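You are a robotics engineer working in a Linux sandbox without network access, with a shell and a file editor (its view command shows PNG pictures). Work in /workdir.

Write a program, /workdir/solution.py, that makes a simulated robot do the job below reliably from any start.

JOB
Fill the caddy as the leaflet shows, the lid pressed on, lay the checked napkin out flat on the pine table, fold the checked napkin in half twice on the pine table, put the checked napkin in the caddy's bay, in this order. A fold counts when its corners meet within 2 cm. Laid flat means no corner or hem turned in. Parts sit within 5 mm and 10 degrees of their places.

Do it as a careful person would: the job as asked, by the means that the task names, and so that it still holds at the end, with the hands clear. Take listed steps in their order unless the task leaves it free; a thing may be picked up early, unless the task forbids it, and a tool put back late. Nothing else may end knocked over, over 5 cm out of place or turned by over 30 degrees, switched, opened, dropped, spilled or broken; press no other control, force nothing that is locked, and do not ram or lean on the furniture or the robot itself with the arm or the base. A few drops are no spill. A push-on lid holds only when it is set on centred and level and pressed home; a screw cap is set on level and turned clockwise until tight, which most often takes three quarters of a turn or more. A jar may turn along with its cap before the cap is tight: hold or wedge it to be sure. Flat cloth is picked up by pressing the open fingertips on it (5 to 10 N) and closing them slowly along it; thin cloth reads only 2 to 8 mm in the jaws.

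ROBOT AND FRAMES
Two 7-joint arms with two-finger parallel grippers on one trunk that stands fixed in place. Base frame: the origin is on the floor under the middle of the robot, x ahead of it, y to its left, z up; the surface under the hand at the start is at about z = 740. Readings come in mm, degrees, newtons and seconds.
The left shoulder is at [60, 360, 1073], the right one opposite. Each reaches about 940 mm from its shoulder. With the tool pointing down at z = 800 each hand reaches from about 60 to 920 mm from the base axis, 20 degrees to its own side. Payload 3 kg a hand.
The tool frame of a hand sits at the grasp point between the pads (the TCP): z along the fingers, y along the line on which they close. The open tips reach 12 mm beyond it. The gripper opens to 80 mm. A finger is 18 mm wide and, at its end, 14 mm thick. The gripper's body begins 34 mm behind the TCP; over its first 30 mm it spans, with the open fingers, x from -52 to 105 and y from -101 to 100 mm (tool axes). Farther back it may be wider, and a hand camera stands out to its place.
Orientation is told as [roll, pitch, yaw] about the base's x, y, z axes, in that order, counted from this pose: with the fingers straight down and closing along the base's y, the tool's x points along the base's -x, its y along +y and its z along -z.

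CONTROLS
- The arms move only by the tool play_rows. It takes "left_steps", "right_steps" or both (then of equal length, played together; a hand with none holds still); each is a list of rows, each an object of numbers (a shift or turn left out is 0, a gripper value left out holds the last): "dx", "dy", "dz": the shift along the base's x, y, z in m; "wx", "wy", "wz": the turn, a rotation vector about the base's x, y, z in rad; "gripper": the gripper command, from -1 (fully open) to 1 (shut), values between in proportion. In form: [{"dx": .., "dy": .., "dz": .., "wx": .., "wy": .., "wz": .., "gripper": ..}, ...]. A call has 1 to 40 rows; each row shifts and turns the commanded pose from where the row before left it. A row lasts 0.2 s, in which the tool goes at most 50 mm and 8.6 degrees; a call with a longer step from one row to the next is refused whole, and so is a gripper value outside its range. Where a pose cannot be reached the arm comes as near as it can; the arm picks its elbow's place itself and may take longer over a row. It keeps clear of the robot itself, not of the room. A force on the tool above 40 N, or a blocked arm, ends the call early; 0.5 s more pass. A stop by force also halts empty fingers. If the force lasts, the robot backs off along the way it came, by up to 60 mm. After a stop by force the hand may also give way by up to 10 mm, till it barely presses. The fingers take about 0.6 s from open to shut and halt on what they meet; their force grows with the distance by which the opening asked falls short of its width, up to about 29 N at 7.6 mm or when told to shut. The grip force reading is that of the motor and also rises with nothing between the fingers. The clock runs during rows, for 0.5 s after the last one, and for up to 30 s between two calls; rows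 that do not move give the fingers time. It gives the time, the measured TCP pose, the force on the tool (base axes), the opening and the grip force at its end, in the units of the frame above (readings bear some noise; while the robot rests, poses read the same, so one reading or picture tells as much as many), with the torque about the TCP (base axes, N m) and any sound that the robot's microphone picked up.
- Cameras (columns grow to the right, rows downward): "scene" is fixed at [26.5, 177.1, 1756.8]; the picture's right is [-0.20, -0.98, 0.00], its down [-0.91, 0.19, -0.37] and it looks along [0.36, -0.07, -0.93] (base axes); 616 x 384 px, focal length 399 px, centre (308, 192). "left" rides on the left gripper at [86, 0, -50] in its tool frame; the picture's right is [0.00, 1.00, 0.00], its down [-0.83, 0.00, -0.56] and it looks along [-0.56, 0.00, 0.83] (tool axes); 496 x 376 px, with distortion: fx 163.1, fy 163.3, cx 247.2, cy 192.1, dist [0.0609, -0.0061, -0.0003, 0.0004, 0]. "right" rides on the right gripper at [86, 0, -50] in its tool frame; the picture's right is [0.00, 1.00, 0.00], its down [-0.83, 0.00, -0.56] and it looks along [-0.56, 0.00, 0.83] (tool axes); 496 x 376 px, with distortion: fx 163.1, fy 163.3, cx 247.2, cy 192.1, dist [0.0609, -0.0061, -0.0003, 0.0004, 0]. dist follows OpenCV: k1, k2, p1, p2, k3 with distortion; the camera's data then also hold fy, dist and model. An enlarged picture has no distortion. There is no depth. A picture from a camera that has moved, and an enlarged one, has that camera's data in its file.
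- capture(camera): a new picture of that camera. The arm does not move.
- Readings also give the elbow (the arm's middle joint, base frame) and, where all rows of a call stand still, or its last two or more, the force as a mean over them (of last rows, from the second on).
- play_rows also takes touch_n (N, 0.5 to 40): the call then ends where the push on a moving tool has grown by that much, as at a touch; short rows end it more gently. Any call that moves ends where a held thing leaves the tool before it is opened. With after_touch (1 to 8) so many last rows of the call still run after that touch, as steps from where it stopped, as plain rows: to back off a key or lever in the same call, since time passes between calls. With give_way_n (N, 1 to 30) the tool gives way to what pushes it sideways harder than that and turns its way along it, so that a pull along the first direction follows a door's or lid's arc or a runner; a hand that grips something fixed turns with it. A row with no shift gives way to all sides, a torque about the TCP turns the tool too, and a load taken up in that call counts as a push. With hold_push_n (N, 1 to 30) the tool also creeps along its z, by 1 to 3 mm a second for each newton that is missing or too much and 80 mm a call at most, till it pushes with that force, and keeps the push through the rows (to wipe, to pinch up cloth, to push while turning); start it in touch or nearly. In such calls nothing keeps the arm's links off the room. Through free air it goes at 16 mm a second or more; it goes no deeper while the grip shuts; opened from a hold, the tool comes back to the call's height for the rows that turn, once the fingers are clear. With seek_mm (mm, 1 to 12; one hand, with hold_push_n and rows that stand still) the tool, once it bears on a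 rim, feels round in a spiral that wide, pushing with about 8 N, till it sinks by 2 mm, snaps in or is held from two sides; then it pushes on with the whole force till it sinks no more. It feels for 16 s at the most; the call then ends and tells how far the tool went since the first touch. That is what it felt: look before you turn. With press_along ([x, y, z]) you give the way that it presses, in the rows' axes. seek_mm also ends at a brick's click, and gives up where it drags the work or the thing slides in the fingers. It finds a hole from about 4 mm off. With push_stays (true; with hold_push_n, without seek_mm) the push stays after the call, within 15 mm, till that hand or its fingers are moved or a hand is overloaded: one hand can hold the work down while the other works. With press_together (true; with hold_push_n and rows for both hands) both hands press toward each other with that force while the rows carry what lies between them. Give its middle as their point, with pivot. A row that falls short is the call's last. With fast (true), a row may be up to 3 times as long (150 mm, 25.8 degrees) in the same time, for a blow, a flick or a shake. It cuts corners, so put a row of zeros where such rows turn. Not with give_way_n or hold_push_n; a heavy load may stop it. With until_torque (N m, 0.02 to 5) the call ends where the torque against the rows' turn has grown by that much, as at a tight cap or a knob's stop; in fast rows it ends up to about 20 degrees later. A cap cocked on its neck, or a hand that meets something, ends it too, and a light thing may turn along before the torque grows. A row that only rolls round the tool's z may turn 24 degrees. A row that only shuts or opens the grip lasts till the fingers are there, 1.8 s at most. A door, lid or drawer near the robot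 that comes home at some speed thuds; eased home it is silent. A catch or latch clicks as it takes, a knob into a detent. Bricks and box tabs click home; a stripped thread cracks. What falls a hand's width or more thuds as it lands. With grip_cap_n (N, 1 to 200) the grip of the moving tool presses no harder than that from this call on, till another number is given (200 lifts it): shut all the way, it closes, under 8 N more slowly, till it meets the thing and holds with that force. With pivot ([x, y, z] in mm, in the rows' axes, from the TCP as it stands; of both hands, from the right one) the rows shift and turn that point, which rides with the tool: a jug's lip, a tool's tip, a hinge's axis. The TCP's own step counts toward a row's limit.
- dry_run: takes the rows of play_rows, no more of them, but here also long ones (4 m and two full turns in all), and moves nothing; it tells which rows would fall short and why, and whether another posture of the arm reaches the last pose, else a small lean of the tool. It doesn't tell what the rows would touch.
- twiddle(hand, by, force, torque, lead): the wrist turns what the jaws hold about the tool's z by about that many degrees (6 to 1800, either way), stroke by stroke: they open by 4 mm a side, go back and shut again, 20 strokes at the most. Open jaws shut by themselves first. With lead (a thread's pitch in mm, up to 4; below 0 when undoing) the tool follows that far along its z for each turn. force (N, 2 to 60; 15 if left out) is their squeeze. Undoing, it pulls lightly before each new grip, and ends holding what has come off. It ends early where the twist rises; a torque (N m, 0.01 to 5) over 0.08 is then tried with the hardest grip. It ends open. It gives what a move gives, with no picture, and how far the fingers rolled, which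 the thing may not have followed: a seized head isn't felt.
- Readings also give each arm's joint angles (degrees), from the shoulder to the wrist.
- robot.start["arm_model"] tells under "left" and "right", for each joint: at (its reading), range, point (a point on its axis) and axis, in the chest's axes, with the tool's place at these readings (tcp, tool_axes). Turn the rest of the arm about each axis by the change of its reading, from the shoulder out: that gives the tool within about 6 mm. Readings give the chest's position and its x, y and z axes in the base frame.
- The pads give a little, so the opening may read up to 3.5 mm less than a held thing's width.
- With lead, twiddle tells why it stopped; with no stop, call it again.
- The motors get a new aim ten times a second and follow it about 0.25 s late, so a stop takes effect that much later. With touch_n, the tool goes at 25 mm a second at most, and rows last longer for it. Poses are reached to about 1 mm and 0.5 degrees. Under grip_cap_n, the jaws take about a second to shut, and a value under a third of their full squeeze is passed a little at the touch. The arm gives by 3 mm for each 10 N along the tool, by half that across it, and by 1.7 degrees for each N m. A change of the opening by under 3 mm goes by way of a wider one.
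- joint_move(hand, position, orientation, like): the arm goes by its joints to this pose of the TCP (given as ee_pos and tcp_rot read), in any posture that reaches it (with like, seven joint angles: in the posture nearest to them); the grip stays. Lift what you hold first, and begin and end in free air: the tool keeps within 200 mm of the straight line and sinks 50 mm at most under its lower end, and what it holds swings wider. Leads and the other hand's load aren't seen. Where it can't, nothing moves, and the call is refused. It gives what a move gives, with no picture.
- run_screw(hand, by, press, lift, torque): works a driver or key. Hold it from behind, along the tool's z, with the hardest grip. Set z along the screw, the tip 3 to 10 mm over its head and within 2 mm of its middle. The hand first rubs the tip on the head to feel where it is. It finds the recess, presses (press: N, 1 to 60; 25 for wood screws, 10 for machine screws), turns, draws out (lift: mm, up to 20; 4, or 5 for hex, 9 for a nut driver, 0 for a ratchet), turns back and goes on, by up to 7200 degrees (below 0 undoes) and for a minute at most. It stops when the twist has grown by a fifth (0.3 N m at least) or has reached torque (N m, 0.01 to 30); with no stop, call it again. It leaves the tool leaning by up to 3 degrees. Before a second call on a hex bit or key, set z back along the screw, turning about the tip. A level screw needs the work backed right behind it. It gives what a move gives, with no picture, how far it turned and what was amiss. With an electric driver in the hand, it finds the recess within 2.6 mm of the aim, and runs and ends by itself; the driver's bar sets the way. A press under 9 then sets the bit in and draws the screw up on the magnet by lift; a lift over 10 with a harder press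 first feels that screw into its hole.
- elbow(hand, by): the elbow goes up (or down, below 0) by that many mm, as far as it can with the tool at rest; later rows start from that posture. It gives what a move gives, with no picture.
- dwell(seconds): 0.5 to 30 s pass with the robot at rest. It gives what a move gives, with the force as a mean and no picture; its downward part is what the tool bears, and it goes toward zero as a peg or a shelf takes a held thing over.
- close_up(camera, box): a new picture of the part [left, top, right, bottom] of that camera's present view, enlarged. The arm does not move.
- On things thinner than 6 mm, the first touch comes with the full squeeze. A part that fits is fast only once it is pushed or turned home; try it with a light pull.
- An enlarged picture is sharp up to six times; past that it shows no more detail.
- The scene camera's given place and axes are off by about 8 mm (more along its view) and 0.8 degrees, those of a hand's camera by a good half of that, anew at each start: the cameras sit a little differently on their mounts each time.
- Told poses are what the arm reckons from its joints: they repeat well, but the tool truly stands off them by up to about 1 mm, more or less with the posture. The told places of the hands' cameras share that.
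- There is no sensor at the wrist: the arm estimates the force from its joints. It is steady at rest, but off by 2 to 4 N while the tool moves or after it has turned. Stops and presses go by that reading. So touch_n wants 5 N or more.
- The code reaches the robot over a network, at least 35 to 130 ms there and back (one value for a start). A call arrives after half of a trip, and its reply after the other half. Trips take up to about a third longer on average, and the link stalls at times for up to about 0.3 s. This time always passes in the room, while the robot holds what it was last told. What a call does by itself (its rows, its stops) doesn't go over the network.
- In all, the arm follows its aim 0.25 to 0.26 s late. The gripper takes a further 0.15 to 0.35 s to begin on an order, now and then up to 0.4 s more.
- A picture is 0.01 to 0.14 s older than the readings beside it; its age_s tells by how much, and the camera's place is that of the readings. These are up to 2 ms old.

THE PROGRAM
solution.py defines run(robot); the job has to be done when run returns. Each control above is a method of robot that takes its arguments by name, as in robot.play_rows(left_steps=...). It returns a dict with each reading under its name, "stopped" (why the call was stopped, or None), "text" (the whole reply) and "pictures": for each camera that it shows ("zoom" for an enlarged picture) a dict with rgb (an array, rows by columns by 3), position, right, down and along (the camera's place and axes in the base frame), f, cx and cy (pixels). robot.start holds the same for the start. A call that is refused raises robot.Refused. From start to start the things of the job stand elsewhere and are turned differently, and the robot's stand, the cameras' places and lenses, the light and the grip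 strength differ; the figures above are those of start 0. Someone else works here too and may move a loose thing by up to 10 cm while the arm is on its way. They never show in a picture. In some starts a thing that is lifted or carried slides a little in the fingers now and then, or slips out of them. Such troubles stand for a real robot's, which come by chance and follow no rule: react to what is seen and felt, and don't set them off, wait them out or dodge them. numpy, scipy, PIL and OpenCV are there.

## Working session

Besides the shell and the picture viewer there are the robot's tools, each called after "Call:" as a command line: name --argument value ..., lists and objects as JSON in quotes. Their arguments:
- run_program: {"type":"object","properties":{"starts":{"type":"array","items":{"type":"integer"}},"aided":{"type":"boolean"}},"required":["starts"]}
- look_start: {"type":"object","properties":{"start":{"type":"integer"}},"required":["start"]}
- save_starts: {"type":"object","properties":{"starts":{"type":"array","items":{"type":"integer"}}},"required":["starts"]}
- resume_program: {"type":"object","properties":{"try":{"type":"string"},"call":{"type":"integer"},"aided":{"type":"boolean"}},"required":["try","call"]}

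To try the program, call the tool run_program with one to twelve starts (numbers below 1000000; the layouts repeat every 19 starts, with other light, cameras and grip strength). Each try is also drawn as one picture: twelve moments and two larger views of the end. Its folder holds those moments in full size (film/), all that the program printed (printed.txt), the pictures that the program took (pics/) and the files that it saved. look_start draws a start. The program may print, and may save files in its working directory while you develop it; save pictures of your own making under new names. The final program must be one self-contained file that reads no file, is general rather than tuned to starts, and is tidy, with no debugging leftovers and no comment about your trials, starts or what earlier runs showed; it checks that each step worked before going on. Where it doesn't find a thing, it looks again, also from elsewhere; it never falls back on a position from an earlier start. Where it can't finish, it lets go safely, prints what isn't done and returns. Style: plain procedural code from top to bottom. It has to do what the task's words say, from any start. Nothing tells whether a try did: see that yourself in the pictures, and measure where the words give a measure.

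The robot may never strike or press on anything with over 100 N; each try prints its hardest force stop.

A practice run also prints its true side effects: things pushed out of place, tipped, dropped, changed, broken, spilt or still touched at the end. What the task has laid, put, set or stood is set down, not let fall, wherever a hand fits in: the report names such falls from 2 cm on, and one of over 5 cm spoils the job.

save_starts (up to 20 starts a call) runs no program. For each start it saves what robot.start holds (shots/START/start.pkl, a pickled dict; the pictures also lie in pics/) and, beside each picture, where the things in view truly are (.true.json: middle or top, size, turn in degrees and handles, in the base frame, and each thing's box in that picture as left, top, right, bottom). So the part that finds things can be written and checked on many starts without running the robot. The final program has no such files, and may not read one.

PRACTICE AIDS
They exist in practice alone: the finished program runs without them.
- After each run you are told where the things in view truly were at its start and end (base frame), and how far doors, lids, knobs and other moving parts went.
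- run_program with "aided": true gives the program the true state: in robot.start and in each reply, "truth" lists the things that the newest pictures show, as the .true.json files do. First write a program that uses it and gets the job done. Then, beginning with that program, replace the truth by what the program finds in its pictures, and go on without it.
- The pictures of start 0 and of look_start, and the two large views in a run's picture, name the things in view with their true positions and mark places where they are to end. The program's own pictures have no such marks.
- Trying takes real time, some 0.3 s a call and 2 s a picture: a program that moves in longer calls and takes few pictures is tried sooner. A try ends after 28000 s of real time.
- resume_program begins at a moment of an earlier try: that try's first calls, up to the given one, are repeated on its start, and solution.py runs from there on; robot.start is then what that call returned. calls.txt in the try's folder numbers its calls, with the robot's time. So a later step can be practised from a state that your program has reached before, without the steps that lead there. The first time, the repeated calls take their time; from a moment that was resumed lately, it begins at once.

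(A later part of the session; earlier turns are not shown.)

```bash
cd /workdir; cat f/10_base.py f/20_motion.py f/30_cam.py
```

```text
"""Fill the supper caddy, then spread the checked napkin, fold it twice and lay it in the caddy's bay."""
import cv2
import numpy as np
from scipy.optimize import least_squares
from scipy.spatial.transform import Rotation

# Lengths are in mm and angles in degrees, in the base frame.
TABLE = 740.0
UP = np.array([0.0, 0.0, 1.0])
FINGERS_DOWN = np.diag([-1.0, 1.0, -1.0])
CAMERA_ON_TOOL = np.array([86.0, 0.0, -50.0])
SHOULDER = {'left': np.array([60.0, 360.0]), 'right': np.array([60.0, -360.0])}
HANDS = ('left', 'right')
SIDE = {'left': 1, 'right': -1}

# What the program has learnt so far: the last reading, the cameras' mounts, the caddy's place and so on.
state = {}


# ---------------------------------------------------------------- geometry

def unit(v):
    return np.asarray(v, float) / np.linalg.norm(v)


def heading(v):
    return float(np.degrees(np.arctan2(v[1], v[0])))


def toward(angle):
    return np.array([np.cos(np.radians(angle)), np.sin(np.radians(angle))])


def wrap(angle, period=360.0):
    return (angle + period / 2) % period - period / 2


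def off_points(points, point):
    return np.linalg.norm(points - point, axis=-1)


def at_height(points, z):
    points = np.asarray(points, float)[..., :2]
    return np.concatenate([points, np.broadcast_to(z, points.shape[:-1])[..., None]], -1)


def turn(axis, angle):
    return Rotation.from_rotvec(unit(axis) * np.radians(angle)).as_matrix()


def tool(yaw=0.0, pitch=0.0, roll=0.0):
    return Rotation.from_euler('xyz', [roll, pitch, yaw], degrees=True).as_matrix() @ FINGERS_DOWN


# ---------------------------------------------------------------- moving

class GiveUp(Exception):
    """A step of the job cannot be finished."""


def call(control, **arguments):
    reply = getattr(state['robot'], control)(**arguments)
    if 'left_ee_pos' in reply:
        state['reading'] = reply
    note(control, reply)  #D
    return reply


def try_call(control, **arguments):
    """Like call, but gives None if the robot refuses."""
    try:
        return call(control, **arguments)
    except state['robot'].Refused:
        log('   refused', control, __import__('sys').exc_info()[1])  #D
        return None


def position(hand):
    return np.array(state['reading'][hand + '_ee_pos'], float)


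def orientation(hand):
    return tool(*state['reading'][hand + '_tcp_rot'][::-1])


def opening(hand):
    return state['reading'][hand + '_finger_gap']


def bearing(hand, point):
    """The direction from the hand's shoulder to a point: the yaw at which its wrist is at ease there."""
    return heading(np.asarray(point)[:2] - SHOULDER[hand])


def row(shift=(0, 0, 0), spin=(0, 0, 0), gap=None):
    values = dict(zip(('dx', 'dy', 'dz', 'wx', 'wy', 'wz'), map(float, [*np.divide(shift, 1000), *spin])))
    return values if gap is None else dict(values, gripper=float(np.clip(1 - gap / 40, -1, 1)))


def rows_through(legs, step, spin):
    """Rows for each hand. A leg maps hands to (place, orientation, gap); what is left out or None stays."""
    hands = sorted({hand for leg in legs for hand in leg})
    poses = {hand: (position(hand), orientation(hand)) for hand in hands}
    rows = {hand: [] for hand in hands}
    for leg in legs:
        changes = {}
        for hand in hands:
            place, turned, gap = (*leg.get(hand, ()), None, None, None)[:3]
            place = poses[hand][0] if place is None else np.asarray(place, float)
            turned = poses[hand][1] if turned is None else turned
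            changes[hand] = (place - poses[hand][0], Rotation.from_matrix(turned @ poses[hand][1].T).as_rotvec(), gap)
            poses[hand] = (place, turned)
        count = max(max(np.linalg.norm(shift) / step, np.degrees(np.linalg.norm(twist)) / spin)
                    for shift, twist, _ in changes.values())
        count = max(1, int(np.ceil(count)))
        for hand, (shift, twist, gap) in changes.items():
            rows[hand] += [row(shift / count, twist / count, gap)] * count
    return rows, poses


def go(legs, step=45.0, spin=8.4, **options):
    """Move through the legs; tells whether the hands arrived."""
    rows, poses = rows_through(legs, step, spin)
    for first in range(0, max(map(len, rows.values())), 40):
        if call('play_rows', **{hand + '_steps': rows[hand][first:first + 40] for hand in rows}, **options)['stopped']:
            return False
    return all(np.linalg.norm(position(hand) - place) < 8 and np.trace(turned @ orientation(hand).T) > 2.99
               for hand, (place, turned) in poses.items())


def move(hand, place=None, turned=None, gap=None, **options):
    return go([{hand: (place, turned, gap)}], **options)


def in_reach(legs):
    """Whether a dry run gets through these legs."""
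    rows, _ = rows_through(legs, 400.0, 60.0)
    reply = try_call('dry_run', **{hand + '_steps': steps for hand, steps in rows.items()})
    return reply is not None and not any('fall short' in key for key in reply)


def wrist_roll(hand, point, turned):
    """How far the wrist is rolled from the middle of its range."""
    return wrap(heading(turned[:, 1]) - 90 - bearing(hand, point) + 45 * SIDE[hand])


def reach_strain(hand, place, turned):
    """How far the wrist would be from where the arm holds it with ease; 0 well within reach."""
    wrist = place - 210 * turned[:, 2]
    stretch = np.linalg.norm(wrist - at_height(SHOULDER[hand], 1073.0))
    other = np.linalg.norm(wrist[:2] - SHOULDER[hand] * [1, -1])
    return max(0, 330 - stretch, stretch - 770, 250 - other) + 3 * max(0, abs(wrist_roll(hand, wrist, turned)) - 135)


def way_to(hand, place, turned, gap=None, clear=TABLE + 110):
    """Legs to a pose: up to a clear height, across with the wrist turning the way that it can, and down."""
    here, now = position(hand), orientation(hand)
    legs = [{hand: (at_height(here, clear),)}] if here[2] < clear - 5 else []
    start, end = at_height(here, max(here[2], clear)), at_height(place, max(place[2], clear))
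    yaws = [wrist_roll(hand, point, axes) + bearing(hand, point) - 45 * SIDE[hand] for point, axes in ((here, now), (place, turned))]
    if abs(yaws[1] - yaws[0]) > 120:
        legs.append({hand: ((start + end) / 2, tool(np.mean(yaws)))})
    legs.append({hand: (end, turned, gap)})
    return legs + ([{hand: (place,)}] if end[2] > place[2] else [])


def set_gap(hands, gap):
    call('play_rows', **{hand + '_steps': [row(gap=gap), row()] for hand in hands})


def raise_elbow(hand):
    """Bring the elbow back up if it has drifted to one side."""
    wrist = position(hand) - 210 * orientation(hand)[:, 2]
    if abs((state['reading'][hand + '_elbow'][:2] - SHOULDER[hand]) @ toward(bearing(hand, wrist) + 90)) > 90:
        log('   elbow', hand, np.array(state['reading'][hand + '_joint angles']).round(), state['reading'][hand + '_elbow'])  #D
        try_call('elbow', hand=hand, by=400)


def travel(hand, place, turned, gap=None, clear=TABLE + 110):
    """Bring the hand to a pose in free air, by its joints where the straight way fails; tells whether it is there."""
    if not go(way_to(hand, place, turned, gap, clear)):
        move(hand, at_height(position(hand), max(position(hand)[2], clear + 100)))
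        easy = [-SIDE[hand] * bearing(hand, place), 10, 0, 115, 0, 55, SIDE[hand] * wrist_roll(hand, place, turned) - 45]
        log('   joint move', hand, place)  #D
        if not (try_call('joint_move', hand=hand, position=list(at_height(place, max(place[2], clear + 100))), like=easy,
                        orientation=list(Rotation.from_matrix(turned @ FINGERS_DOWN).as_euler('xyz', degrees=True)))
                and move(hand, place, turned, gap)):
            return False
    raise_elbow(hand)
    return True


def persist(legs, **options):
    """Like go, but goes on to the last leg where the arm has fallen short of it without meeting anything."""
    arrived = go(legs, **options)
    for _ in range(3):
        if not arrived and not state['reading']['stopped']:
            arrived = go(legs[-1:], **options)
    return arrived


def park(hand):
    place = np.array([400.0, 540.0 * SIDE[hand], 1050.0])
    if np.linalg.norm(position(hand) - place) > 20:
        travel(hand, place, tool(10 * SIDE[hand]), 80, clear=TABLE + 160)


def make_room_for(hand):
    park('left' if hand == 'right' else 'right')


# ---------------------------------------------------------------- pictures

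def as_view(picture, hand):
    """A picture as logarithms of its colours, with the camera's told place."""
    colour = np.log(cv2.GaussianBlur(picture['rgb'].astype(np.float32), (0, 0), 0.7) + 8)
    return {'hand': hand, 'colour': colour, 'focus': picture['f'], 'centre': np.array([picture['cx'], picture['cy']]),
            'told': (np.array(picture['position'], float),
                     np.array([picture['right'], picture['down'], picture['along']], float)),
            'rgb': picture['rgb'],  #D
            }


def camera_pose(view, mount=None):
    """The camera's place and axes, corrected by how it sits on its mount (a shift and a turn)."""
    mount = state['mount'][view['hand']] if mount is None else mount
    place, axes = view['told']
    return place + mount[:3] @ axes, Rotation.from_rotvec(mount[3:], degrees=True).as_matrix() @ axes


def project(view, points):
    place, axes = camera_pose(view)
    local = (np.asarray(points, float) - place) @ axes.T
    return view['centre'] + view['focus'] * local[..., :2] / np.maximum(local[..., 2:], 1.0)


def rays(view, pixels, mount=None):
    place, axes = camera_pose(view, mount)
    return place, at_height((pixels - view['centre']) / view['focus'], 1.0) @ axes


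def on_plane(view, pixels, z, mount=None):
    place, way = rays(view, pixels, mount)
    return place + way * ((z - place[2]) / way[..., 2])[..., None]


def sample(view, pixels, image=None):
    """The picture's values at these pixels, and which of the pixels lie inside it."""
    image = view['colour'] if image is None else image
    grid = (pixels - 0.5).astype(np.float32).reshape(pixels.shape[0], -1, 2)
    values = cv2.remap(image, grid, None, cv2.INTER_LINEAR, borderMode=cv2.BORDER_REPLICATE)
    inside = (pixels > 1).all(-1) & (pixels[..., 0] < image.shape[1] - 1) & (pixels[..., 1] < image.shape[0] - 1)
    return values.reshape(pixels.shape[:-1] + image.shape[2:]), inside


def floor_grid(low, high, cell):
    """Points of a map whose rows run along x and whose columns run along y."""
    return np.stack(np.meshgrid(np.arange(low[0], high[0], cell), np.arange(low[1], high[1], cell), indexing='ij'), -1)


def tints(colour):
    """How much redder than green, and how much greener than blue."""
    return colour[..., 0] - colour[..., 1], colour[..., 1] - colour[..., 2]


def ramp(value, low, high):
    """0 at low, 1 at high, and in proportion between them."""
    return np.clip((value - low) / (high - low), 0, 1)


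def likeness(colour, hand):
    """How grey, red, yellow and butter-pale a colour is, each from 0 to 1, judged against the table's wood."""
    glare = ramp(colour[..., :2].min(-1), 5.49, 5.54) * ramp(colour[..., 1] - state['wood'][hand][1], 0.08, 0.16)
    colour = colour - state['wood'][hand]
    red, yellow = tints(colour)
    like = {'grey': ramp(yellow, -0.12, -0.2) * ramp(red, 0.1, 0.0), 'red': ramp(red, 0.25, 0.5),
            'yellow': ramp(yellow - 1.3 * red, 0.1, 0.2) * ramp(yellow, -0.3, -0.2)}
    washed_out = ramp(red, -0.05, -0.12) * ramp(colour[..., 1], -0.15, 0.05)
    return like | {'pale': np.maximum(like['yellow'], washed_out) * ramp(yellow, 0.5, 0.3), 'glare': glare}


def find_edges(view, points, normals, reach, weights=(1.0, 0.0, 0.0)):
    """Pixels of the clearest colour step within reach of each point, along its normal, and the steps' heights."""
    offsets = np.arange(-reach - 1.5, reach + 1.6, 0.25)
    pixels = project(view, points[:, None] + normals[:, None] * offsets[:, None])
    colour, inside = sample(view, pixels)
    channels = np.stack([np.exp(colour).mean(-1) / np.exp(colour).mean((1, 2))[:, None], *tints(colour)], -1)
    step = np.linalg.norm((channels[:, 8:] - channels[:, :-8]) * weights, axis=-1)
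    best = np.argmax(step * (1 - 0.5 * (offsets[4:-4] / (reach + 1)) ** 2), 1)
    index = np.arange(len(points))
    sound = inside.all(1) & (best > 0) & (best < step.shape[1] - 1)
    return pixels[index, best + 4], step[index, best] * sound


def wide_view(hand):
    """All that the hand's camera sees clear of the fingers."""
    return as_view(call('close_up', camera=hand, box=[80, 0, 416, 240])['pictures']['zoom'], hand)


def close_view(hand, point, radius):
    """An enlarged picture of a ball round the point."""
    focus, centre = state['lens'][hand]
    turned = orientation(hand)
    right, down, along = (turned @ np.array([[0, 1, 0], [-0.83, 0, -0.56], [-0.56, 0, 0.83]]).T).T
    way = point - position(hand) - turned @ CAMERA_ON_TOOL
    depth = max(way @ along, 30.0)
    size = np.array([248.0, 188.0])
    half = size * np.clip(1.15 * focus * radius * np.linalg.norm(way) / depth ** 2 / 188, 0.17, 0.72)
    middle = np.clip(centre + focus * np.array([way @ right, way @ down]) / depth,
                     half, 2 * size - half)
    box = [int(value) for value in (*(middle - half), *(middle + half))]
    return as_view(call('close_up', camera=hand, box=box)['pictures']['zoom'], hand)


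def viewpoint(hand, point, yaw, distance, slant):
    """A pose, in reach if there is one, from which the camera sees the point slanting so far from straight down."""
    poses = []
    for swing in (0, 15, -15, 30, -30):
        eye = point + distance * (np.cos(np.radians(slant)) * UP - np.sin(np.radians(slant)) * at_height(toward(yaw + swing), 0))
        for pitch in np.array([0, 10, -10, 20]) + 25 - slant:
            turned = tool(yaw + swing, pitch)
            place = eye - turned @ CAMERA_ON_TOOL
            poses.append((reach_strain(hand, place, turned) + 0.01 * len(poses), place, turned))
    return min(poses, key=lambda pose: pose[0])[1:]
```

```bash
cd /workdir; cat f/80_napkin.py
```

```text
# ---------------------------------------------------------------- handling cloth

PRESS_HEIGHT = TABLE + 10
LAYER = 3.0


def look_at_napkin(layers=1):
    """The map of the whole napkin, from above the place where it should be or else from places round it."""
    make_room_for('left')
    middle, partial = state['napkin'], None
    searches = [middle + way for way in ((0, 250), (150, 0), (0, -250))]
    for _ in range(5):
        travel('left', *viewpoint('left', at_height(middle + [30, 0], TABLE), 0, 375, 10), 80)
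        cloth = napkin_map(wide_view('left'), middle, 300)
        if cloth and cloth['free'].all():
            radius = np.linalg.norm(cloth['outline'] - cloth['middle'], axis=1).max()
            view = close_view('left', at_height(cloth['middle'], TABLE), 0.9 * radius + 20)
            closer = napkin_map(view, cloth['middle'], int(radius) + 60, LAYER * (layers - 1))
            keep('look', views=[view], middle=cloth['middle']); cloth_log('look')  #D
            state['napkin'] = cloth['middle']
            return closer if closer and closer['free'].all() else cloth
        log('not whole', cloth and cloth['middle'])  #D
        partial = cloth or partial
        if cloth is None and not searches:
            break
        middle = cloth['middle'] if cloth else searches.pop(0)
    if partial is None:
        raise GiveUp('the napkin was not found')
    state['napkin'] = partial['middle']
    return partial


def corner_closely(hand, corner):
    """The corner as the hand's camera sees it now in an enlarged picture; as before if it sees no cloth."""
    view = close_view(hand, at_height(corner['tip'] + 15 * toward(corner['inward']), TABLE), 55)
    cloth = napkin_map(view, corner['tip'], 90)
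    if cloth is None:
        return corner
    fits = [fit_corner(cloth, corner['tip'], corner['inward'])]
    fits += [fit for fit in outline_corners(cloth) if np.linalg.norm(fit['tip'] - corner['tip']) < 20]
    return max(fits, key=lambda fit: fit['score'])


def lies_still(hand, cloth, point, radius, slack):
    """Whether the hand's camera sees the napkin's outline round this point where it was."""
    now = napkin_map(wide_view(hand), point, radius + 40)
    edge = [] if now is None else now['outline'][now['free'] & (np.linalg.norm(now['outline'] - point, axis=1) < radius)]
    log('   still', hand, len(edge), len(edge) and np.percentile(off_outline(cloth, edge), [50, 70, 88]))  #D
    return len(edge) > 30 and np.percentile(off_outline(cloth, edge), 70 if radius < 100 else 88) < slack


def hover(grips, gap=80):
    """Bring the hands over their points; grips maps hands to (point, orientation).

    A point close to the shoulder is neared low and from farther out, so that the upper arm keeps leaning forward."""
    for hand, (point, turned) in grips.items():
        close = max(0, 420 - np.linalg.norm(point - SHOULDER[hand]))
        if not travel(hand, at_height(point + close * toward(bearing(hand, point)), TABLE + 80), turned, gap, clear=TABLE + 120):
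            return False
        if close and not persist([{hand: (at_height(point, TABLE + 80 - min(close / 6, 15)),)}]):
            return False
    return True


def press_on(grips, gap, force=7):
    """Set the fingertips down on the cloth with about this force."""
    def push(hand):
        return state['reading'][hand + '_contact_force'][2]

    if not persist([{hand: (at_height(point, TABLE + height), turned, gap) for hand, (point, turned) in grips.items()}
                    for height in (45, 24, 24, 24, 24)], step=20):
        return False
    unloaded = {hand: push(hand) for hand in grips}
    for _ in range(2):
        if go([{hand: (at_height(point, PRESS_HEIGHT),) for hand, (point, _) in grips.items()}] + [dict.fromkeys(grips, ())] * 3, step=3):
            break
    for _ in range(3):
        missing = {hand: force + unloaded[hand] - push(hand) for hand in grips}
        log('   press', *missing.values())  #D
        if max(missing.values()) < 1.5:
            break
        call('play_rows', **{hand + '_steps': [row(-np.clip(0.35 * missing[hand], 0, 1.5) * UP)] + [row()] * 3 for hand in grips})
    return all(position(hand)[2] < PRESS_HEIGHT + 14 for hand in grips)


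def pinch(grips, gap, force=7, creep=None, shut=0):
    """Press the open fingertips on the cloth, shut them slowly and lift a little; tells whether all hold cloth.

    A hand that is given a direction to creep in goes that way as it shuts, so that its leading finger stays put."""
    if not press_on(grips, gap, force):
        return False
    for width in np.linspace(gap, shut, int(gap // 7) + 1)[1:]:
        shifts = {hand: at_height((creep or {}).get(hand, np.zeros(2)) * (gap - width) / 2, 0) for hand in grips}
        for _ in range(3):
            if state['reading']['stopped']:
                shifts = {hand: shifts[hand] - np.clip(position(hand)[2] - PRESS_HEIGHT - 1, 0, 3) * UP for hand in grips}
            if not call('play_rows', **{hand + '_steps': [row(shifts[hand]), row(gap=width)] for hand in grips})['stopped']:
                break
            shifts = dict.fromkeys(grips, np.zeros(3))
        gap = width
    go([{hand: (at_height(position(hand), PRESS_HEIGHT + 20),) for hand in grips}], step=10)
    log('pinch', *[opening(hand) for hand in grips])  #D
    return holds_cloth(grips)


def holds_cloth(hands):
    return all(0.9 < opening(hand) < 16 for hand in hands)


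def withdraw(hands):
    for _ in range(3):
        if go([{hand: (position(hand) + 20 * UP,) for hand in hands},
               {hand: (at_height(position(hand), max(position(hand)[2] + 20, TABLE + 110)),) for hand in hands}], step=20):
            break


def release(hands, gap=24):
    set_gap(hands, gap)
    withdraw(hands)


def drag(start, end):
    """Press the shut fingertips of the left hand on the cloth and draw it along."""
    nearest = min(np.linalg.norm(point - SHOULDER['left']) for point in np.linspace(start, end, 5))
    turned = tool(bearing('left', start), np.clip((320 - nearest) / 4, 0, 20))
    tips = 12 * turned[:2, 2]
    if hover({'left': (start - tips, turned)}, 0) and press_on({'left': (start - tips, turned)}, 0):
        for _ in range(4):
            if move('left', at_height(end - tips, PRESS_HEIGHT), step=12) or position('left')[2] > PRESS_HEIGHT + 8:
                break
    withdraw(['left'])


def smooth(tip, inward, start, layers=1):
    """Stroke the shut fingertips of the left hand outward over a corner, just above the cloth, and press its tip down."""
    height, way = PRESS_HEIGHT + 3 + LAYER * layers, toward(inward)
    if hover({'left': (tip + start * way, tool(wrap(inward + 60, 180) - 60))}, 0):
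        go([{'left': (at_height(tip + start * way, height + 1),)}, {'left': (at_height(tip + 8 * way, height),)}], step=12)
        move('left', at_height(position('left'), PRESS_HEIGHT + 1), step=3)
    withdraw(['left'])


def take_corners(cloth, pair):
    """Pinch a corner across its tip with each hand, each after a last look; tells whether both are held."""
    grips = {}
    for hand, corner in pair.items():
        if not hover({hand: (corner['tip'], tool(corner['inward']))}) or not lies_still(hand, cloth, corner['tip'], 55, 24):
            return False
        seen = corner_closely(hand, corner) if corner['score'] > 0.6 else corner
        seen = seen if seen['score'] > 0.6 else corner
        grips[hand] = (seen['tip'] + 14 * toward(seen['inward']), tool(seen['inward']))
    return pinch(grips, 42)


def take_edges(cloth, edges, bite, radius):
    """Pinch the cloth's edge with the outer finger on the table; edges maps hands to (point, inward direction, yaw).

    A hand at the end of its reach leans outward, about the line on which its fingers close."""
    gap, grips = bite + 12, {}
    for hand, (point, inward, yaw) in edges.items():
        lean = np.clip((np.linalg.norm(point - SHOULDER[hand]) - 775) / 2.5, 0, 15)
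        turned = turn(at_height(toward(heading(inward) + 90), 0), -2) @ tool(yaw, -lean)
        grips[hand] = (point + (bite - gap / 2) * inward - 12 * turned[:2, 2], turned)
    return (hover(grips) and all(lies_still(hand, cloth, edges[hand][0], radius, 14) for hand in edges)
            and pinch(grips, gap, creep={hand: edges[hand][1] for hand in edges}))


# ---------------------------------------------------------------- laying the napkin out

def work_corner():
    """Where the napkin's near right corner is to lie: on the table, in reach and clear of the caddy."""
    y = max(state['caddy'][1] + 215, state['first caddy'][1] + 215, *(seat(name)[1] + 140 for name in PARTS))
    inner_reach = np.sqrt(max(0, 335 ** 2 - (y + NAPKIN - 10 - SHOULDER['left'][1]) ** 2))
    return np.array([max(state['near'] + 10, SHOULDER['left'][0] + inner_reach), y])


def near_left_end(cloth):
    return cloth['outline'][np.argmax(cloth['outline'] @ toward(135))]


def stand_in(cloth, tip, inward):
    """A point of the outline that is to be taken like a corner."""
    close = cloth['outline'][np.linalg.norm(cloth['outline'] - tip, axis=1) < 45]
    inside = unit(close.mean(0) - tip + 0.05 * (cloth['middle'] - tip))
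    return {'tip': tip + 18 * inside - 14 * toward(inward), 'edge': tip, 'inward': inward, 'score': 0.0, 'dyed': (2, 2)}


def hem_end(cloth, corner, sense, corners):
    """The other end of the hem that leaves this corner, counterclockwise if sense is 1.

    Also gives how sure that end is, and how straight the hem."""
    points = np.roll(cloth['outline'], -np.argmin(off_points(cloth['outline'], corner['tip'])), 0)
    points = np.concatenate([points[:1], points[1:][::sense][7::8]])
    walked = np.cumsum(np.linalg.norm(np.diff(points, axis=0, prepend=points[:1]), axis=1))
    chords, ends = off_points(points, corner['tip']), []
    for other in corners:
        at, way = np.argmin(off_points(points, other['tip'])), heading(other['tip'] - corner['tip'])
        first, second = (corner, other)[::sense]
        slants = wrap(corner['inward'] - way - 25 * sense), wrap(other['inward'] - way - 155 * sense)
        if abs(walked[at] - NAPKIN) < 45 and tuple(second['dyed']) == (first['dyed'][1], 1 - first['dyed'][0]) and np.abs(slants).max() < 60:
            ends.append((other, other['score'] - abs(walked[at] - NAPKIN) / 200, chords[at] / walked[at]))
    at = np.argmax((chords - 0.7 * np.maximum(0, walked - NAPKIN + 20)) * (np.abs(walked - NAPKIN + 40) < 55))
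    straight = chords[at] / max(walked[at], 1)
    passed = any(off_points(points[4:max(4, at - 4)], other['tip']).min(initial=99) < 12 for other in corners if other['score'] > 0.7)
    ends.append((stand_in(cloth, points[at], heading(corner['tip'] - points[at]) - 30 * sense),
                 0.3 * straight * (1 + straight ** 8) * (1 - 0.8 * passed), straight))
    return max(ends, key=lambda end: end[1])


def hem_pairs(cloth, corners):
    """Ways to take a hem by its ends: (merit, whether the napkin is turned over by it, the ends by hand)."""
    pairs = []
    for corner in corners + [stand_in(cloth, near_left_end(cloth), -50)]:
        for sense in (1, -1):
            other, sure, straight = hem_end(cloth, corner, sense, corners)
            first, second = (corner, other)[::sense]
            way = heading(second['tip'] - first['tip'])
            far = -15 < way < 135
            if straight > 0.9 if far else -150 < way < -30:
                pair = dict(zip(HANDS, (second, first) if far else (first, second)))
                beyond = sum(max(0, np.linalg.norm(pair[hand]['tip'] - SHOULDER[hand]) - 820) for hand in HANDS)
                pairs.append((max(corner['score'], 0.45) ** 2 * sure * (1 + 0.5 * far) / (1 + beyond / 60), far, pair))
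    return sorted(pairs, key=lambda pair: -pair[0])


def bring_in_reach(pair, far):
    """Drag one of the corners to where both hands can take them side by side; tells whether that was needed."""
    work, tips = work_corner(), {hand: pair[hand]['tip'] + 12 * toward(pair[hand]['inward']) for hand in HANDS}
    bodies = {hand: at_height(tips[hand], PRESS_HEIGHT + 4) + np.concatenate(hand_points(42)) @ tool(pair[hand]['inward']).T for hand in HANDS}
    crowded = np.linalg.norm(bodies['left'][:, None] - bodies['right'], axis=-1).min() < 45 or (tips['left'] - tips['right'])[1] < 130
    for hand, other in (('right', 'left'), ('left', 'right')):
        if (crowded and hand == 'left' and not far or not 297 < np.linalg.norm(tips[hand] - SHOULDER[hand]) < (815 if far else 788)
                or tips[hand][0] < state['near'] - 30 or clearance(bodies[hand]) < 2):
            spots = floor_grid((state['near'], work[1] - 20), work + (340, 480), 10.0).reshape(-1, 2)
            costs = off_points(spots, tips[hand]) + 9 * np.maximum(0, np.abs(off_points(spots, SHOULDER[hand]) - 545) - 220)
            if hand == 'left':
                costs += 5 * np.maximum(0, 280 - off_points(spots, tips[other])) + 5 * np.maximum(0, 220 - (spots - tips[other])[:, 1])
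            inside = 12 * toward(pair[hand]['inward'])
            log('drag', hand, tips[hand], spots[np.argmin(costs)])  #D
            drag(tips[hand] + inside, spots[np.argmin(costs)] + inside)
            return True
    return False


def take_far_hem(cloth, pair):
    ends = {hand: pair[hand].get('edge', pair[hand]['tip']) for hand in HANDS}
    along = unit(ends['left'] - ends['right'])
    inward = toward(heading(along) + 90)
    return take_edges(cloth, {hand: (ends[hand] - 14 * SIDE[hand] * along, inward, heading(along) - 90 - 90 * SIDE[hand])
                              for hand in HANDS}, 22, 50)


def spread(far):
    """Lift the napkin by the held ends of a hem, draw that straight, and lay the napkin down from far to near."""
    work = work_corner()

    def both(x, z, half, tilt=0):
        return {hand: (np.array([work[0] + x, work[1] + NAPKIN / 2 + SIDE[hand] * half, z]),
                       turn((0, 1, 0), -tilt) @ tool(-SIDE[hand] * (90 if far else 45))) for hand in HANDS}

    half = min(135, np.linalg.norm(position('left') - position('right')) / 2)
    go([{hand: (position(hand) + 60 * UP,) for hand in HANDS}, both(230, 1095, half, 25)], step=30)
    if holds_cloth(HANDS):
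        call('play_rows', **{hand + '_steps': [row([0, 3 * SIDE[hand], 0])] * int((160 - half) / 3) for hand in HANDS}, touch_n=6)
        half = (position('left')[1] - position('right')[1]) / 2 - 1.5
    log('half', half, holds_cloth(HANDS))  #D
    landing = [both(335, 1075, half, 30), both(200, 905, half, 25), both(80, 790, half),
               both(26, TABLE + 24, half, -15) if far else both(10, TABLE + 16, half)]
    if not go(landing, step=25):
        go(landing[-1:], step=25)
    set_gap(HANDS, 20 if far else 24)
    if far:
        go([both(-15, TABLE + 23, half, -15)], step=12)
    withdraw(HANDS)
    state['napkin'] = work + NAPKIN / 2


def hang_out(point):
    """Pinch the top layer here, lift it till the napkin hangs free, and trail it out over the table."""
    work, grips = work_corner(), {'left': (point, tool(bearing('left', point)))}
    if hover(grips) and pinch(grips, 42):
        go([{'left': (at_height(point, TABLE + 200),)}, {'left': (at_height(work + (230, 110), TABLE + 440), tool(-40))},
            {'left': (at_height(work + (260, 50), TABLE + 400),)}, {'left': (at_height(work + (130, 260), TABLE + 110),)},
            {'left': (at_height(work + (40, 390), TABLE + 18),)}], step=30)
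        state['napkin'] = work + (150, 220)
    release(grips)


def has_shape(cloth, sides, slack):
    """Whether the outline is a rectangle with these sides, the near one and the left one."""
    square = four_sides(cloth)
    log('QUAD', square.round(), side_lengths(square).round(), off_outline(cloth, square).round(), unevenness(cloth, square), cloth['share'])  #D
    return (np.abs(side_lengths(square) - np.tile(sides, 2)).max() < slack and unevenness(cloth, square) < 0.7 * slack
            and abs(np.linalg.norm(square[0] - square[2]) - np.linalg.norm(square[1] - square[3])) < 2 * slack)


def true_corners(cloth):
    corners = [corner_closely('left', corner) for corner in outline_corners(cloth)[:5] if corner['score'] > 0.3]
    log('corners', *['%d,%d>%d:%d/%d%d' % (*c['tip'], c['inward'], 100 * c['score'], *c['dyed']) for c in corners])  #D
    return [corner for corner in corners if corner['score'] > 0.55]


def lay_flat():
    """Spread the napkin and smooth its corners until it is seen to lie flat at the work place; gives its map."""
    spreads, smoothed, chance = 0, False, np.random.default_rng(1)
    for _ in range(16):
        cloth = look_at_napkin()
        square, corners = four_sides(cloth), true_corners(cloth)
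        if cloth['share'] > 0.9 and np.linalg.norm(square[:2] - work_corner() - [[0, 0], [0, NAPKIN]], axis=1).max() < 45:
            scores = [max((corner['score'] for corner in corners if np.linalg.norm(corner['tip'] - tip) < 12), default=0) for tip in square]
            log('scores', np.array(scores))  #D
            if has_shape(cloth, (NAPKIN, NAPKIN), 14) and min(scores) > (0.55 if smoothed else 0.84):
                return cloth
            if not smoothed and np.abs(side_lengths(square) - NAPKIN).max() < 16:
                for tip, score, missing in zip(square, scores, off_outline(cloth, square)):
                    if score <= 0.84:
                        smooth(tip, heading(cloth['middle'] - tip), 40 + 2 * missing)
                smoothed = True
                continue
        pairs = hem_pairs(cloth, corners)
        log('pairs', *['%d%s:%d,%d-%d,%d' % (100 * m, 'nf'[int(f)], *p['left']['tip'], *p['right']['tip']) for m, f, p in pairs[:4]])  #D
        if spreads > 1:
            refind_caddy('left')
        if not pairs or spreads > 2 and cloth['share'] < 0.8:
            hang_out(0.8 * near_left_end(cloth) + 0.2 * cloth['middle'])
            spreads = 0
            continue
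        _, far, pair = max(pairs, key=lambda pair: pair[0] * chance.uniform(1, max(1, spreads)))
        if bring_in_reach(pair, far):
            continue
        if take_far_hem(cloth, pair) if far else take_corners(cloth, pair):
            spread(far)
            spreads, smoothed = spreads + 1, False
        else:
            release(HANDS)
    raise GiveUp('the napkin does not lie flat')


# ---------------------------------------------------------------- folding and stowing

SHAPES = ((NAPKIN, NAPKIN), (NAPKIN, NAPKIN / 2), (NAPKIN / 2, NAPKIN / 2))


def fold_over(cloth):
    """The first fold: carry the near corners in a low arch onto the far ones. Tells whether they were taken."""
    square, bite, edges, arches = four_sides(cloth), 22, {}, {}
    for hand, near, far, beside in (('left', 1, 2, 0), ('right', 0, 3, 1)):
        along, inset = unit(square[far] - square[near]), 11 * unit(square[beside] - square[near])
        edges[hand] = (square[near] + inset, along, heading(along) - 90 * SIDE[hand])
        start, end = square[near] + inset + bite * along, square[far] + inset - (bite + 4) * along
        arches[hand] = [(at_height(start + share * (end - start), TABLE + height), turn((0, 1, 0), -tilt) @ tool(edges[hand][2]))
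                        for share, height, tilt in ((0.12, 64, 0), (0.4, 118, 10), (0.62, 108, 22), (0.88, 56, 22), (1, 26, 22))]
    taken = take_edges(cloth, edges, bite, 50)
    if taken:
        go([dict(zip(HANDS, poses)) for poses in zip(arches['left'], arches['right'])], step=20)
        state['napkin'] = (square.mean(0) + square[2:].mean(0)) / 2
    release(HANDS, 20)
    return taken


def fold_hanging(cloth):
    """The second fold: lift the strip by its middle till its halves hang side by side, and lay them down together,
    with the back toward the bay. Tells whether it was taken."""
    square = four_sides(cloth)
    start, end = square[[0, 3]].mean(0), square[1:3].mean(0)
    middle, place = woven_middle(cloth, start, end), np.array([from_frame(BAY, state['caddy'])[0], work_corner()[1] + 125])
    log('middle', middle - (start + end) / 2)  #D
    grips = {'left': (middle, tool(heading(end - start) - 90))}

    def leg(aside, height, tilt):
        return {'left': (at_height(place + (0, aside), TABLE + height), tool(0, 0, tilt))}

    taken = hover(grips) and lies_still('left', cloth, cloth['middle'], 260, 14) and pinch(grips, 80, 11)
    if taken:
        if not go([{'left': (at_height(middle, TABLE + 160),)}, leg(130, 160, 15), leg(5, 75, 20)], step=20):
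            go([leg(5, 75, 20)], step=20)
        log('laid', opening('left'))  #D
        set_gap(grips, 30)
        go([leg(-105, 30, 10)], step=15)
        state['napkin'] = place
    release(grips, 30)
    return taken


def fold_twice(cloth):
    """Fold the flat napkin twice, looking at it after each fold; gives its map, or None if a fold is not true."""
    for folds, fold in enumerate((fold_over, fold_hanging)):
        for _ in range(3):
            taken = fold(cloth)
            cloth = look_at_napkin(2 ** (folds + taken))
            if not has_shape(cloth, SHAPES[folds + taken], 17):
                return None
            if taken:
                break
        else:
            return None
    corners = four_sides(cloth)[2]
    smooth(corners, heading(cloth['middle'] - corners), 35, 4)
    cloth = look_at_napkin(4)
    return cloth if has_shape(cloth, SHAPES[2], 17) else None


def stow(cloth):
    """Take the folded napkin by its back and draw it over the wall into the bay; tells whether it was taken."""
    square = four_sides(cloth)
    start = (square[0] + square[3]) / 2
    along = unit((square[1] + square[2]) / 2 - start)
    bay, way = from_frame(BAY, state['caddy']), toward(90 + wrap(state['caddy'][2], 90))
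    level = tool(heading(way) - 90)
    leaning = turn(at_height(toward(heading(way) - 90), 0), -12) @ level
    taken = take_edges(cloth, {'left': (start, along, heading(along) - 90)}, 32, 120)
    if taken:
        go([{'left': (at_height(start - 10 * along, TABLE + 50),)}, {'left': (at_height(bay + 150 * way, TABLE + 62), level)},
            {'left': (at_height(bay + 60 * way, TABLE + 62), leaning)}, {'left': (at_height(bay - 25 * way, TABLE + 45),)},
            {'left': (at_height(bay - 56 * way, TABLE + 29),)}], step=15)
    release(['left'])
    return taken


def lies_in_bay():
    """Whether the napkin is seen folded and within the bay's walls."""
    bay = at_height(from_frame(BAY, state['caddy']), WELL_FLOOR)
    travel('left', *viewpoint('left', bay, 0, 300, 5), 80)
    view = close_view('left', bay, 140)
    cloth = napkin_map(view, bay, 170, 6 + 3 * LAYER, in_bay=True)
    keep('bay', views=[view], middle=bay); cloth_log('bay')  #D
    if cloth: log('in bay', np.abs(to_frame(cloth['outline'], state['caddy']) - BAY).max(), to_frame(cloth['middle'], state['caddy']) - BAY)  #D
    return cloth is not None and np.abs(to_frame(cloth['outline'], state['caddy']) - BAY).max() < 107 and has_shape(cloth, SHAPES[2], 22)


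def put_in_bay(cloth):
    """Lay the folded napkin in the bay; tells whether it is seen to lie there."""
    for _ in range(4):
        refind_caddy('left')
        if stow(cloth) and lies_in_bay():
            return True
        cloth = look_at_napkin(4)
        if not has_shape(cloth, SHAPES[2], 20):
            break
    return False
```

```bash
cd /workdir; cat f/70_cloth_vis.py f/85_begin.py f/90_main.py f/05_debug.py; cat /tmp/f_backup_1225/80_napkin.py | sed -n '/folding and stowing/,$p'
```

```text
# ---------------------------------------------------------------- finding the napkin

NAPKIN = 320.0
CHECK = NAPKIN / 14
CLOTH_TOP = TABLE + 1.5


def disc(radius):
    return cv2.getStructuringElement(cv2.MORPH_ELLIPSE, (2 * radius + 1, 2 * radius + 1))


def napkin_map(view, middle, half, raised=0.0, in_bay=False):
    """The napkin as seen from above, in cells of 1 mm, or None: its mask, its outline and how red it is."""
    low = np.round(middle[:2]) - half
    grid = floor_grid(low, low + 2 * half, 1.0)
    pixels = project(view, at_height(grid, CLOTH_TOP + raised))
    colour, seen = sample(view, pixels)
    for z in (TABLE + 30,) if in_bay else (TABLE, TABLE + 30, TABLE + 70):
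        local = to_frame(on_plane(view, pixels, z), state['caddy'])
        if in_bay:
            seen &= np.abs(local - BAY).max(-1) < 125
        else:
            seen &= (np.abs(local) - CADDY_HALF).max(-1) > 2 if z < TABLE + 50 else np.abs(local - WELLS['chili'][:2]).max(-1) > 22
    red, yellow = tints(colour)
    checks = cv2.morphologyEx((seen & (red - yellow > 0.45)).astype(np.uint8), cv2.MORPH_OPEN, disc(1))
    around = seen & (cv2.dilate(checks, disc(22)) == 0) & (cv2.dilate(checks, disc(50)) > 0)
    within = (cv2.morphologyEx(checks, cv2.MORPH_CLOSE, disc(10)) > 0) & (cv2.dilate(checks, disc(2)) == 0)
    if within.sum() < 300 or around.sum() < 300:
        return None
    pale = yellow < (np.median(yellow[around]) + np.median(yellow[within])) / 2
    mask = seen & (pale | (red - yellow > 0.3)) & (cv2.dilate(checks, disc(24)) > 0)
    mask = cv2.morphologyEx(cv2.morphologyEx(mask.astype(np.uint8), cv2.MORPH_CLOSE, disc(1)), cv2.MORPH_OPEN, disc(2))
    outline = max(cv2.findContours(mask, cv2.RETR_EXTERNAL, cv2.CHAIN_APPROX_NONE)[0], key=cv2.contourArea)
    mask = cv2.drawContours(np.zeros_like(mask), [outline], -1, 1, -1)
    free = cv2.erode(seen.astype(np.uint8), disc(3), borderValue=0)[outline[:, 0, 1], outline[:, 0, 0]] > 0
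    return {'low': low, 'mask': mask.astype(np.float32), 'outline': outline[:, 0, ::-1] + low, 'free': free, 'redness': red,
            'middle': grid[mask > 0].mean(0), 'share': cv2.contourArea(outline) / NAPKIN ** 2}


def map_values(cloth, layer, points):
    cells = (points - cloth['low'])[..., ::-1].astype(np.float32)
    return cv2.remap(cloth[layer], cells.reshape(len(cells), -1, 2), None, cv2.INTER_LINEAR).reshape(points.shape[:-1])


def corner_scores(cloth, frames):
    """How much each frame (x, y, turn of the diagonal, skew, two stretches) looks like a true corner, from 0 to 1.

    A true corner has two straight hems, and checks that begin at them. Also tells whether they begin with a red
    stripe, going along the clockwise hem and along the other."""
    ways = [frames[:, 4 + k, None] * toward(frames[:, 2] + side * (45 + frames[:, 3])).T for k, side in enumerate((-1, 1))]

    def values(layer, spots):
        return map_values(cloth, layer, frames[:, None, :2] + spots[:, :1] * ways[0][:, None] + spots[:, 1:] * ways[1][:, None])

    squares = floor_grid((0, 0), (4, 4), 1).reshape(-1, 2)
    squares = np.repeat(squares[squares.sum(1) < 5], 4, 0)
    redness = values('redness', (squares + np.resize([[0.25, 0.25], [0.25, 0.75], [0.75, 0.25], [0.75, 0.75]], squares.shape)) * CHECK / 2)
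    redness = (redness - redness.mean(1, keepdims=True)) / (redness.std(1, keepdims=True) + 0.02)
    stripes = np.array([[0, 0], [0, 1], [1, 0], [1, 1]])
    dyed = ((squares + stripes[:, None]) % 2).sum(-1)
    pattern = np.array([0.0, 0.2, 1.0])[dyed]
    pattern = (pattern - pattern.mean(1, keepdims=True)) / pattern.std(1, keepdims=True)
    match = redness @ pattern.T / len(squares)
    along = np.arange(3.0, 40.0, 3.0)
    hem = lambda off: np.concatenate([np.c_[along, 0 * along + off], np.c_[0 * along + off, along]])
    edges = (values('mask', hem(2.5)) - values('mask', hem(-2.5))).reshape(len(frames), 2, -1).mean(2)
    return np.maximum(match.max(1), 0) * np.sqrt(np.maximum(edges, 0).prod(1)), stripes[match.argmax(1)]


def fit_corner(cloth, tip, inward):
    random = np.random.default_rng(1)
    mean, spread = np.array([*tip, inward, 0, 1, 1]), np.array([4, 4, 8, 4, 0.05, 0.05])
    for _ in range(9):
        frames = mean + spread * random.normal(size=(250, 6))
        scores, _ = corner_scores(cloth, frames)
        scores -= 0.0005 * frames[:, 3] ** 2 + 2 * ((frames[:, 4:] - 1) ** 2).sum(1)
        best = frames[np.argsort(-scores)[:20]]
        mean, spread = best.mean(0), 0.3 * spread + 0.8 * best.std(0)
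    score, dyed = corner_scores(cloth, mean[None])
    return {'tip': mean[:2], 'inward': mean[2], 'score': score[0], 'dyed': dyed[0], 'frame': mean}


def outline_corners(cloth):
    """The outline's sharp bends, each fitted as a corner, the truest first."""
    points, arm = cloth['outline'].astype(float), 22
    ahead, behind = np.roll(points, -arm, 0) - points, np.roll(points, arm, 0) - points
    ahead, behind = (way / np.maximum(np.linalg.norm(way, axis=1, keepdims=True), 1) for way in (ahead, behind))
    inward = ahead + behind
    sharp = (ahead * behind).sum(1) - 2 * (map_values(cloth, 'mask', (points + 6 * inward)[:, None])[:, 0] < 0.5)
    corners = []
    while sharp.max() > -0.72 and len(corners) < 12:
        best = np.argmax(sharp)
        corners.append(fit_corner(cloth, points[best] - 2 * unit(inward[best]), heading(inward[best])))
        sharp[np.linalg.norm(points - points[best], axis=1) < 22] = -2
    return sorted(corners, key=lambda corner: -corner['score'])


def four_sides(cloth):
    """Corners of the straight-sided figure that the outline follows: near right, near left, far left, far right."""
    points = cloth['outline'].astype(np.float32)
    centre, _, angle = cv2.minAreaRect(points)
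    local = (points - centre) @ np.array([toward(wrap(angle, 90)), toward(wrap(angle, 90) + 90)]).T
    local /= np.abs(local).max(0)
    lines = []
    for axis, sign in ((1, -1), (0, -1), (1, 1), (0, 1)):
        side = points[sign * local[:, axis] > 1.15 * np.abs(local[:, 1 - axis])]
        dx, dy, x, y = cv2.fitLine(side if len(side) > 1 else points, cv2.DIST_L1, 0, 0.01, 0.01).ravel()
        lines.append([-dy, dx, dx * y - dy * x])
    lines = np.array(lines, float)
    return np.array([np.linalg.lstsq(lines[[k, k - 3], :2], lines[[k, k - 3], 2], rcond=None)[0] for k in range(4)])


def side_lengths(corners):
    """Near, left, far and right."""
    return np.linalg.norm(corners - np.roll(corners, -1, 0), axis=1)


def off_outline(cloth, points):
    """How far each of these points is from the cloth's outline."""
    return np.linalg.norm(np.asarray(points)[:, None] - cloth['outline'], axis=-1).min(1)


def unevenness(cloth, corners):
    """How far the outline strays from the straight sides between these corners."""
    return off_outline(cloth, np.linspace(corners, np.roll(corners, -1, 0), 30).reshape(-1, 2)).max()


def woven_middle(cloth, start, end):
    """The point halfway between two opposite hems as counted in checks, so that a wrinkle does not shift it."""
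    length, way = np.linalg.norm(end - start), unit(end - start)
    across = np.linspace(-0.5, 0.5, 12)[:, None] * CHECK * toward(heading(way) + 90)

    def wave(origin, first):
        """How far the stripes here begin with a red one at the origin: the real part; their shift: the angle."""
        along = CHECK * np.arange(first, first + 2, 0.05)
        redness = map_values(cloth, 'redness', (start + (origin + along[:, None]) * way)[:, None] + across).mean(1)
        return -1j * ((redness - redness.mean()) * np.exp(2j * np.pi * along / CHECK)).sum()

    shift = np.angle(wave(length / 2, -1) * np.sign((wave(0, 0.15) + wave(length, -2.15)).real)) / (2 * np.pi) * CHECK
    slack = abs(NAPKIN - length) / 2 + 2
    return start + (length / 2 + np.clip(shift, -slack, slack)) * way


def begin(robot):
    lenses = {hand: robot.start['pictures'][hand] for hand in HANDS}
    state.update(robot=robot, reading=robot.start, placed=[], loose={}, wood={}, mount={hand: np.zeros(6) for hand in HANDS},
                 lens={hand: (lens['f'], np.array([lens['cx'], lens['cy']])) for hand, lens in lenses.items()})


def run(robot):
    begin(robot)
    try:
        calibrate('right')
        calibrate('left')
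        state['first caddy'] = state['caddy']
        fill_caddy()
        log('FILLED', state['near'], work_corner())  #D
        state['napkin'] = work_corner() + 150
        state['near'] = min(state['near'], look_at_napkin()['outline'][:, 0].min())
        for _ in range(3):
            cloth = lay_flat()
            log('FLAT')  #D
            cloth = fold_twice(cloth)
            if cloth and put_in_bay(cloth):
                break
        else:
            raise GiveUp('the napkin is not folded and in the bay')
        log('DONE')  #D
    except GiveUp as reason:
        print('Not done:', reason)
        log('GIVEUP', reason)  #D
    for hand in HANDS:
        park(hand)
import time  #D
def log(*a):  #D
    with open('log.txt', 'a') as f: print('%6.1f' % state['reading']['t'], *[str(np.round(np.array(x, float), 2).tolist()).replace(' ', '') if isinstance(x, (np.ndarray, float, np.floating)) else x for x in a], file=f)  #D
def note(control, reply):  #D
    state['n'] = state.get('n', 0) + 1  #D
    if 'truth' in reply: state.setdefault('truth', {}).update({t['name']: t for t in reply['truth']})  #D
    if control == 'dry_run':  #D
        if any('fall short' in k for k in reply): log('   dry', reply['text'][:200].replace('\n', ' '))  #D
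    elif 'left_ee_pos' in reply and control != 'close_up':  #D
        extra = {k: v for k, v in reply.items() if not k.startswith(('left_', 'right_', 'chest')) and 'joints allow' not in k and k not in ('t', 'text', 'pictures', 'truth', 'stopped')}  #D
        s = ' '.join('%s%s%s F%s g%s' % (h[0].upper(), reply[h + '_ee_pos'], reply[h + '_tcp_rot'], reply[h + '_contact_force'], '%s j%d,%d,%d' % (reply[h + '_finger_gap'], *reply[h + '_joint angles'][:3])) for h in ('left', 'right') if np.abs(np.subtract(state.get('was' + h, 0), reply[h + '_ee_pos'] + [reply[h + '_finger_gap']])).max() > 0.9)  #D
        for h in ('left', 'right'): state['was' + h] = reply[h + '_ee_pos'] + [reply[h + '_finger_gap']]  #D
        log('   #%d' % state['n'], s.replace(', ', ','), (reply['stopped'] or '').split(';')[0].replace('stopped in ', '').replace('the force on the tool', 'force')[:90], extra or '', *[l for l in reply['text'].split('\n') if l.startswith('heard')])  #D
def keep(tag, **data):  #D
    import pickle; state['kept'] = state.get('kept', 0) + 1  #D
    def slim(x): return {k: slim(v) for k, v in x.items() if k != 'colour'} if isinstance(x, dict) else [slim(v) for v in x] if isinstance(x, list) else x  #D
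    pickle.dump(slim(dict(data, state={k: v for k, v in state.items() if k not in ('robot', 'reading')})), open('k%02d_%s.pkl' % (state['kept'], tag), 'wb'))  #D
def cloth_log(tag):  #D
    n = state.get('truth', {}).get('checked napkin', {})  #D
    log('TRUE', tag, str(np.array(n.get('own_corners', [])).astype(int).tolist()).replace(', ', ','), n.get('lies_open'), n.get('top_z'))  #D
# ---------------------------------------------------------------- folding and stowing

def arch(start, end, landing):
    """Points on a low arch from one hem over to the other."""
    span = np.linalg.norm(end - start)
    return [at_height(start + along * (end - start), landing + height * span)
            for along, height in ((0.12, 0.14), (0.4, 0.34), (0.62, 0.3), (0.88, 0.11), (1.0, 0.0))]


def fold(cloth, layers):
    """Carry the near corners, so many layers thick, over onto the far ones; tells whether they were carried."""
    square, edges, paths = four_sides(cloth), {}, {}
    bite = 22 if layers == 1 else V['bite2']
    for hand, near, far, beside in (('left', 1, 2, 0), ('right', 0, 3, 1)):
        along = unit(square[far] - square[near])
        inset = (11 if layers == 1 else 15) * unit(square[beside] - square[near])
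        edges[hand] = (square[near] + inset, along, heading(along) - 90 * SIDE[hand])
        paths[hand] = arch(square[near] + inset + bite * along, square[far] + inset - (bite + 4) * along, TABLE + 23 + LAYER * layers)
    done = take_edges(cloth, edges, bite, 50)
    legs = [{hand: (paths[hand][k], turn((0, 1, 0), -tilt) @ tool(edges[hand][2])) for hand in HANDS}
            for k, tilt in enumerate((0, 10, 22, 22, 22))]
    if done and layers > 1: go(legs[:2], step=20); legs = legs[2:]; [call('close_up', camera=h, box=[60, 60, 436, 345]) for h in HANDS]; cloth_log('held'); log(opening('left'), opening('right'))  #D
    done = done and go(legs, step=20)
    release(HANDS, 20)
    return done


def slide(cloth, start, end, offsets):
    """Press the open fingertips on the folded napkin and slide it from one frame (x, y, turn) to another.

    The offsets are the hands' places on the frame's first axis."""
    def grips(frame):
        return {hand: (from_frame((offset, 0), frame), tool(frame[2] - 90 - 90 * SIDE[hand])) for hand, offset in offsets.items()}

    done = hover(grips(start)) and all(lies_still(hand, cloth, point, 110, 12) for hand, (point, _) in grips(start).items()) and press_on(grips(start), 80)
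    for share in np.linspace(0, 1, 9)[1:]:
        frame = start + (end - start) * [share, share ** 2, share]
        leg = {hand: (at_height(point, PRESS_HEIGHT), turned) for hand, (point, turned) in grips(frame).items()}
        done = done and any(go([leg], step=8, spin=4) for _ in range(4))
    release(offsets, 80)
    return done


def turn_strip(cloth):
    """Turn the once folded napkin a quarter turn, so that its two ends are the near and the far one."""
    strip = four_sides(cloth)
    start = np.append(strip.mean(0), heading(strip[1] + strip[2] - strip[0] - strip[3]))
    return slide(cloth, start, np.append(work_corner(NAPKIN / 2) + (NAPKIN / 2, NAPKIN / 4), 0), {'left': 120, 'right': -130})


def turn_packet(cloth):
    """Turn the twice folded napkin a quarter turn, so that its back faces the bay."""
    square = four_sides(cloth)
    start = np.append(square.mean(0), heading(square[1] + square[2] - square[0] - square[3]))
    return slide(cloth, start, np.array([from_frame(BAY, state['caddy'])[0], work_corner()[1] + 95, 180]), {'left': 0})


def stow(cloth):
    """Take the folded napkin by its back and draw it over the wall into the bay."""
    square = four_sides(cloth)
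    start = (square[0] + square[3]) / 2
    along = unit((square[1] + square[2]) / 2 - start)
    bay, way = from_frame(BAY, state['caddy']), toward(90 + wrap(state['caddy'][2], 90))
    level = tool(heading(way) - 90)
    leaning = turn(at_height(toward(heading(way) - 90), 0), -12) @ level
    done = take_edges(cloth, {'left': (start, along, heading(along) - 90)}, 32, 100) and go(
        [{'left': (at_height(start - 10 * along, TABLE + 50),)}, {'left': (at_height(bay + 150 * way, TABLE + 62), level)},
         {'left': (at_height(bay + 60 * way, TABLE + 62), leaning)}, {'left': (at_height(bay - 25 * way, TABLE + 45),)},
         {'left': (at_height(bay - 56 * way, TABLE + 29),)}], step=15)
    release(['left'], 24)
    return done
```

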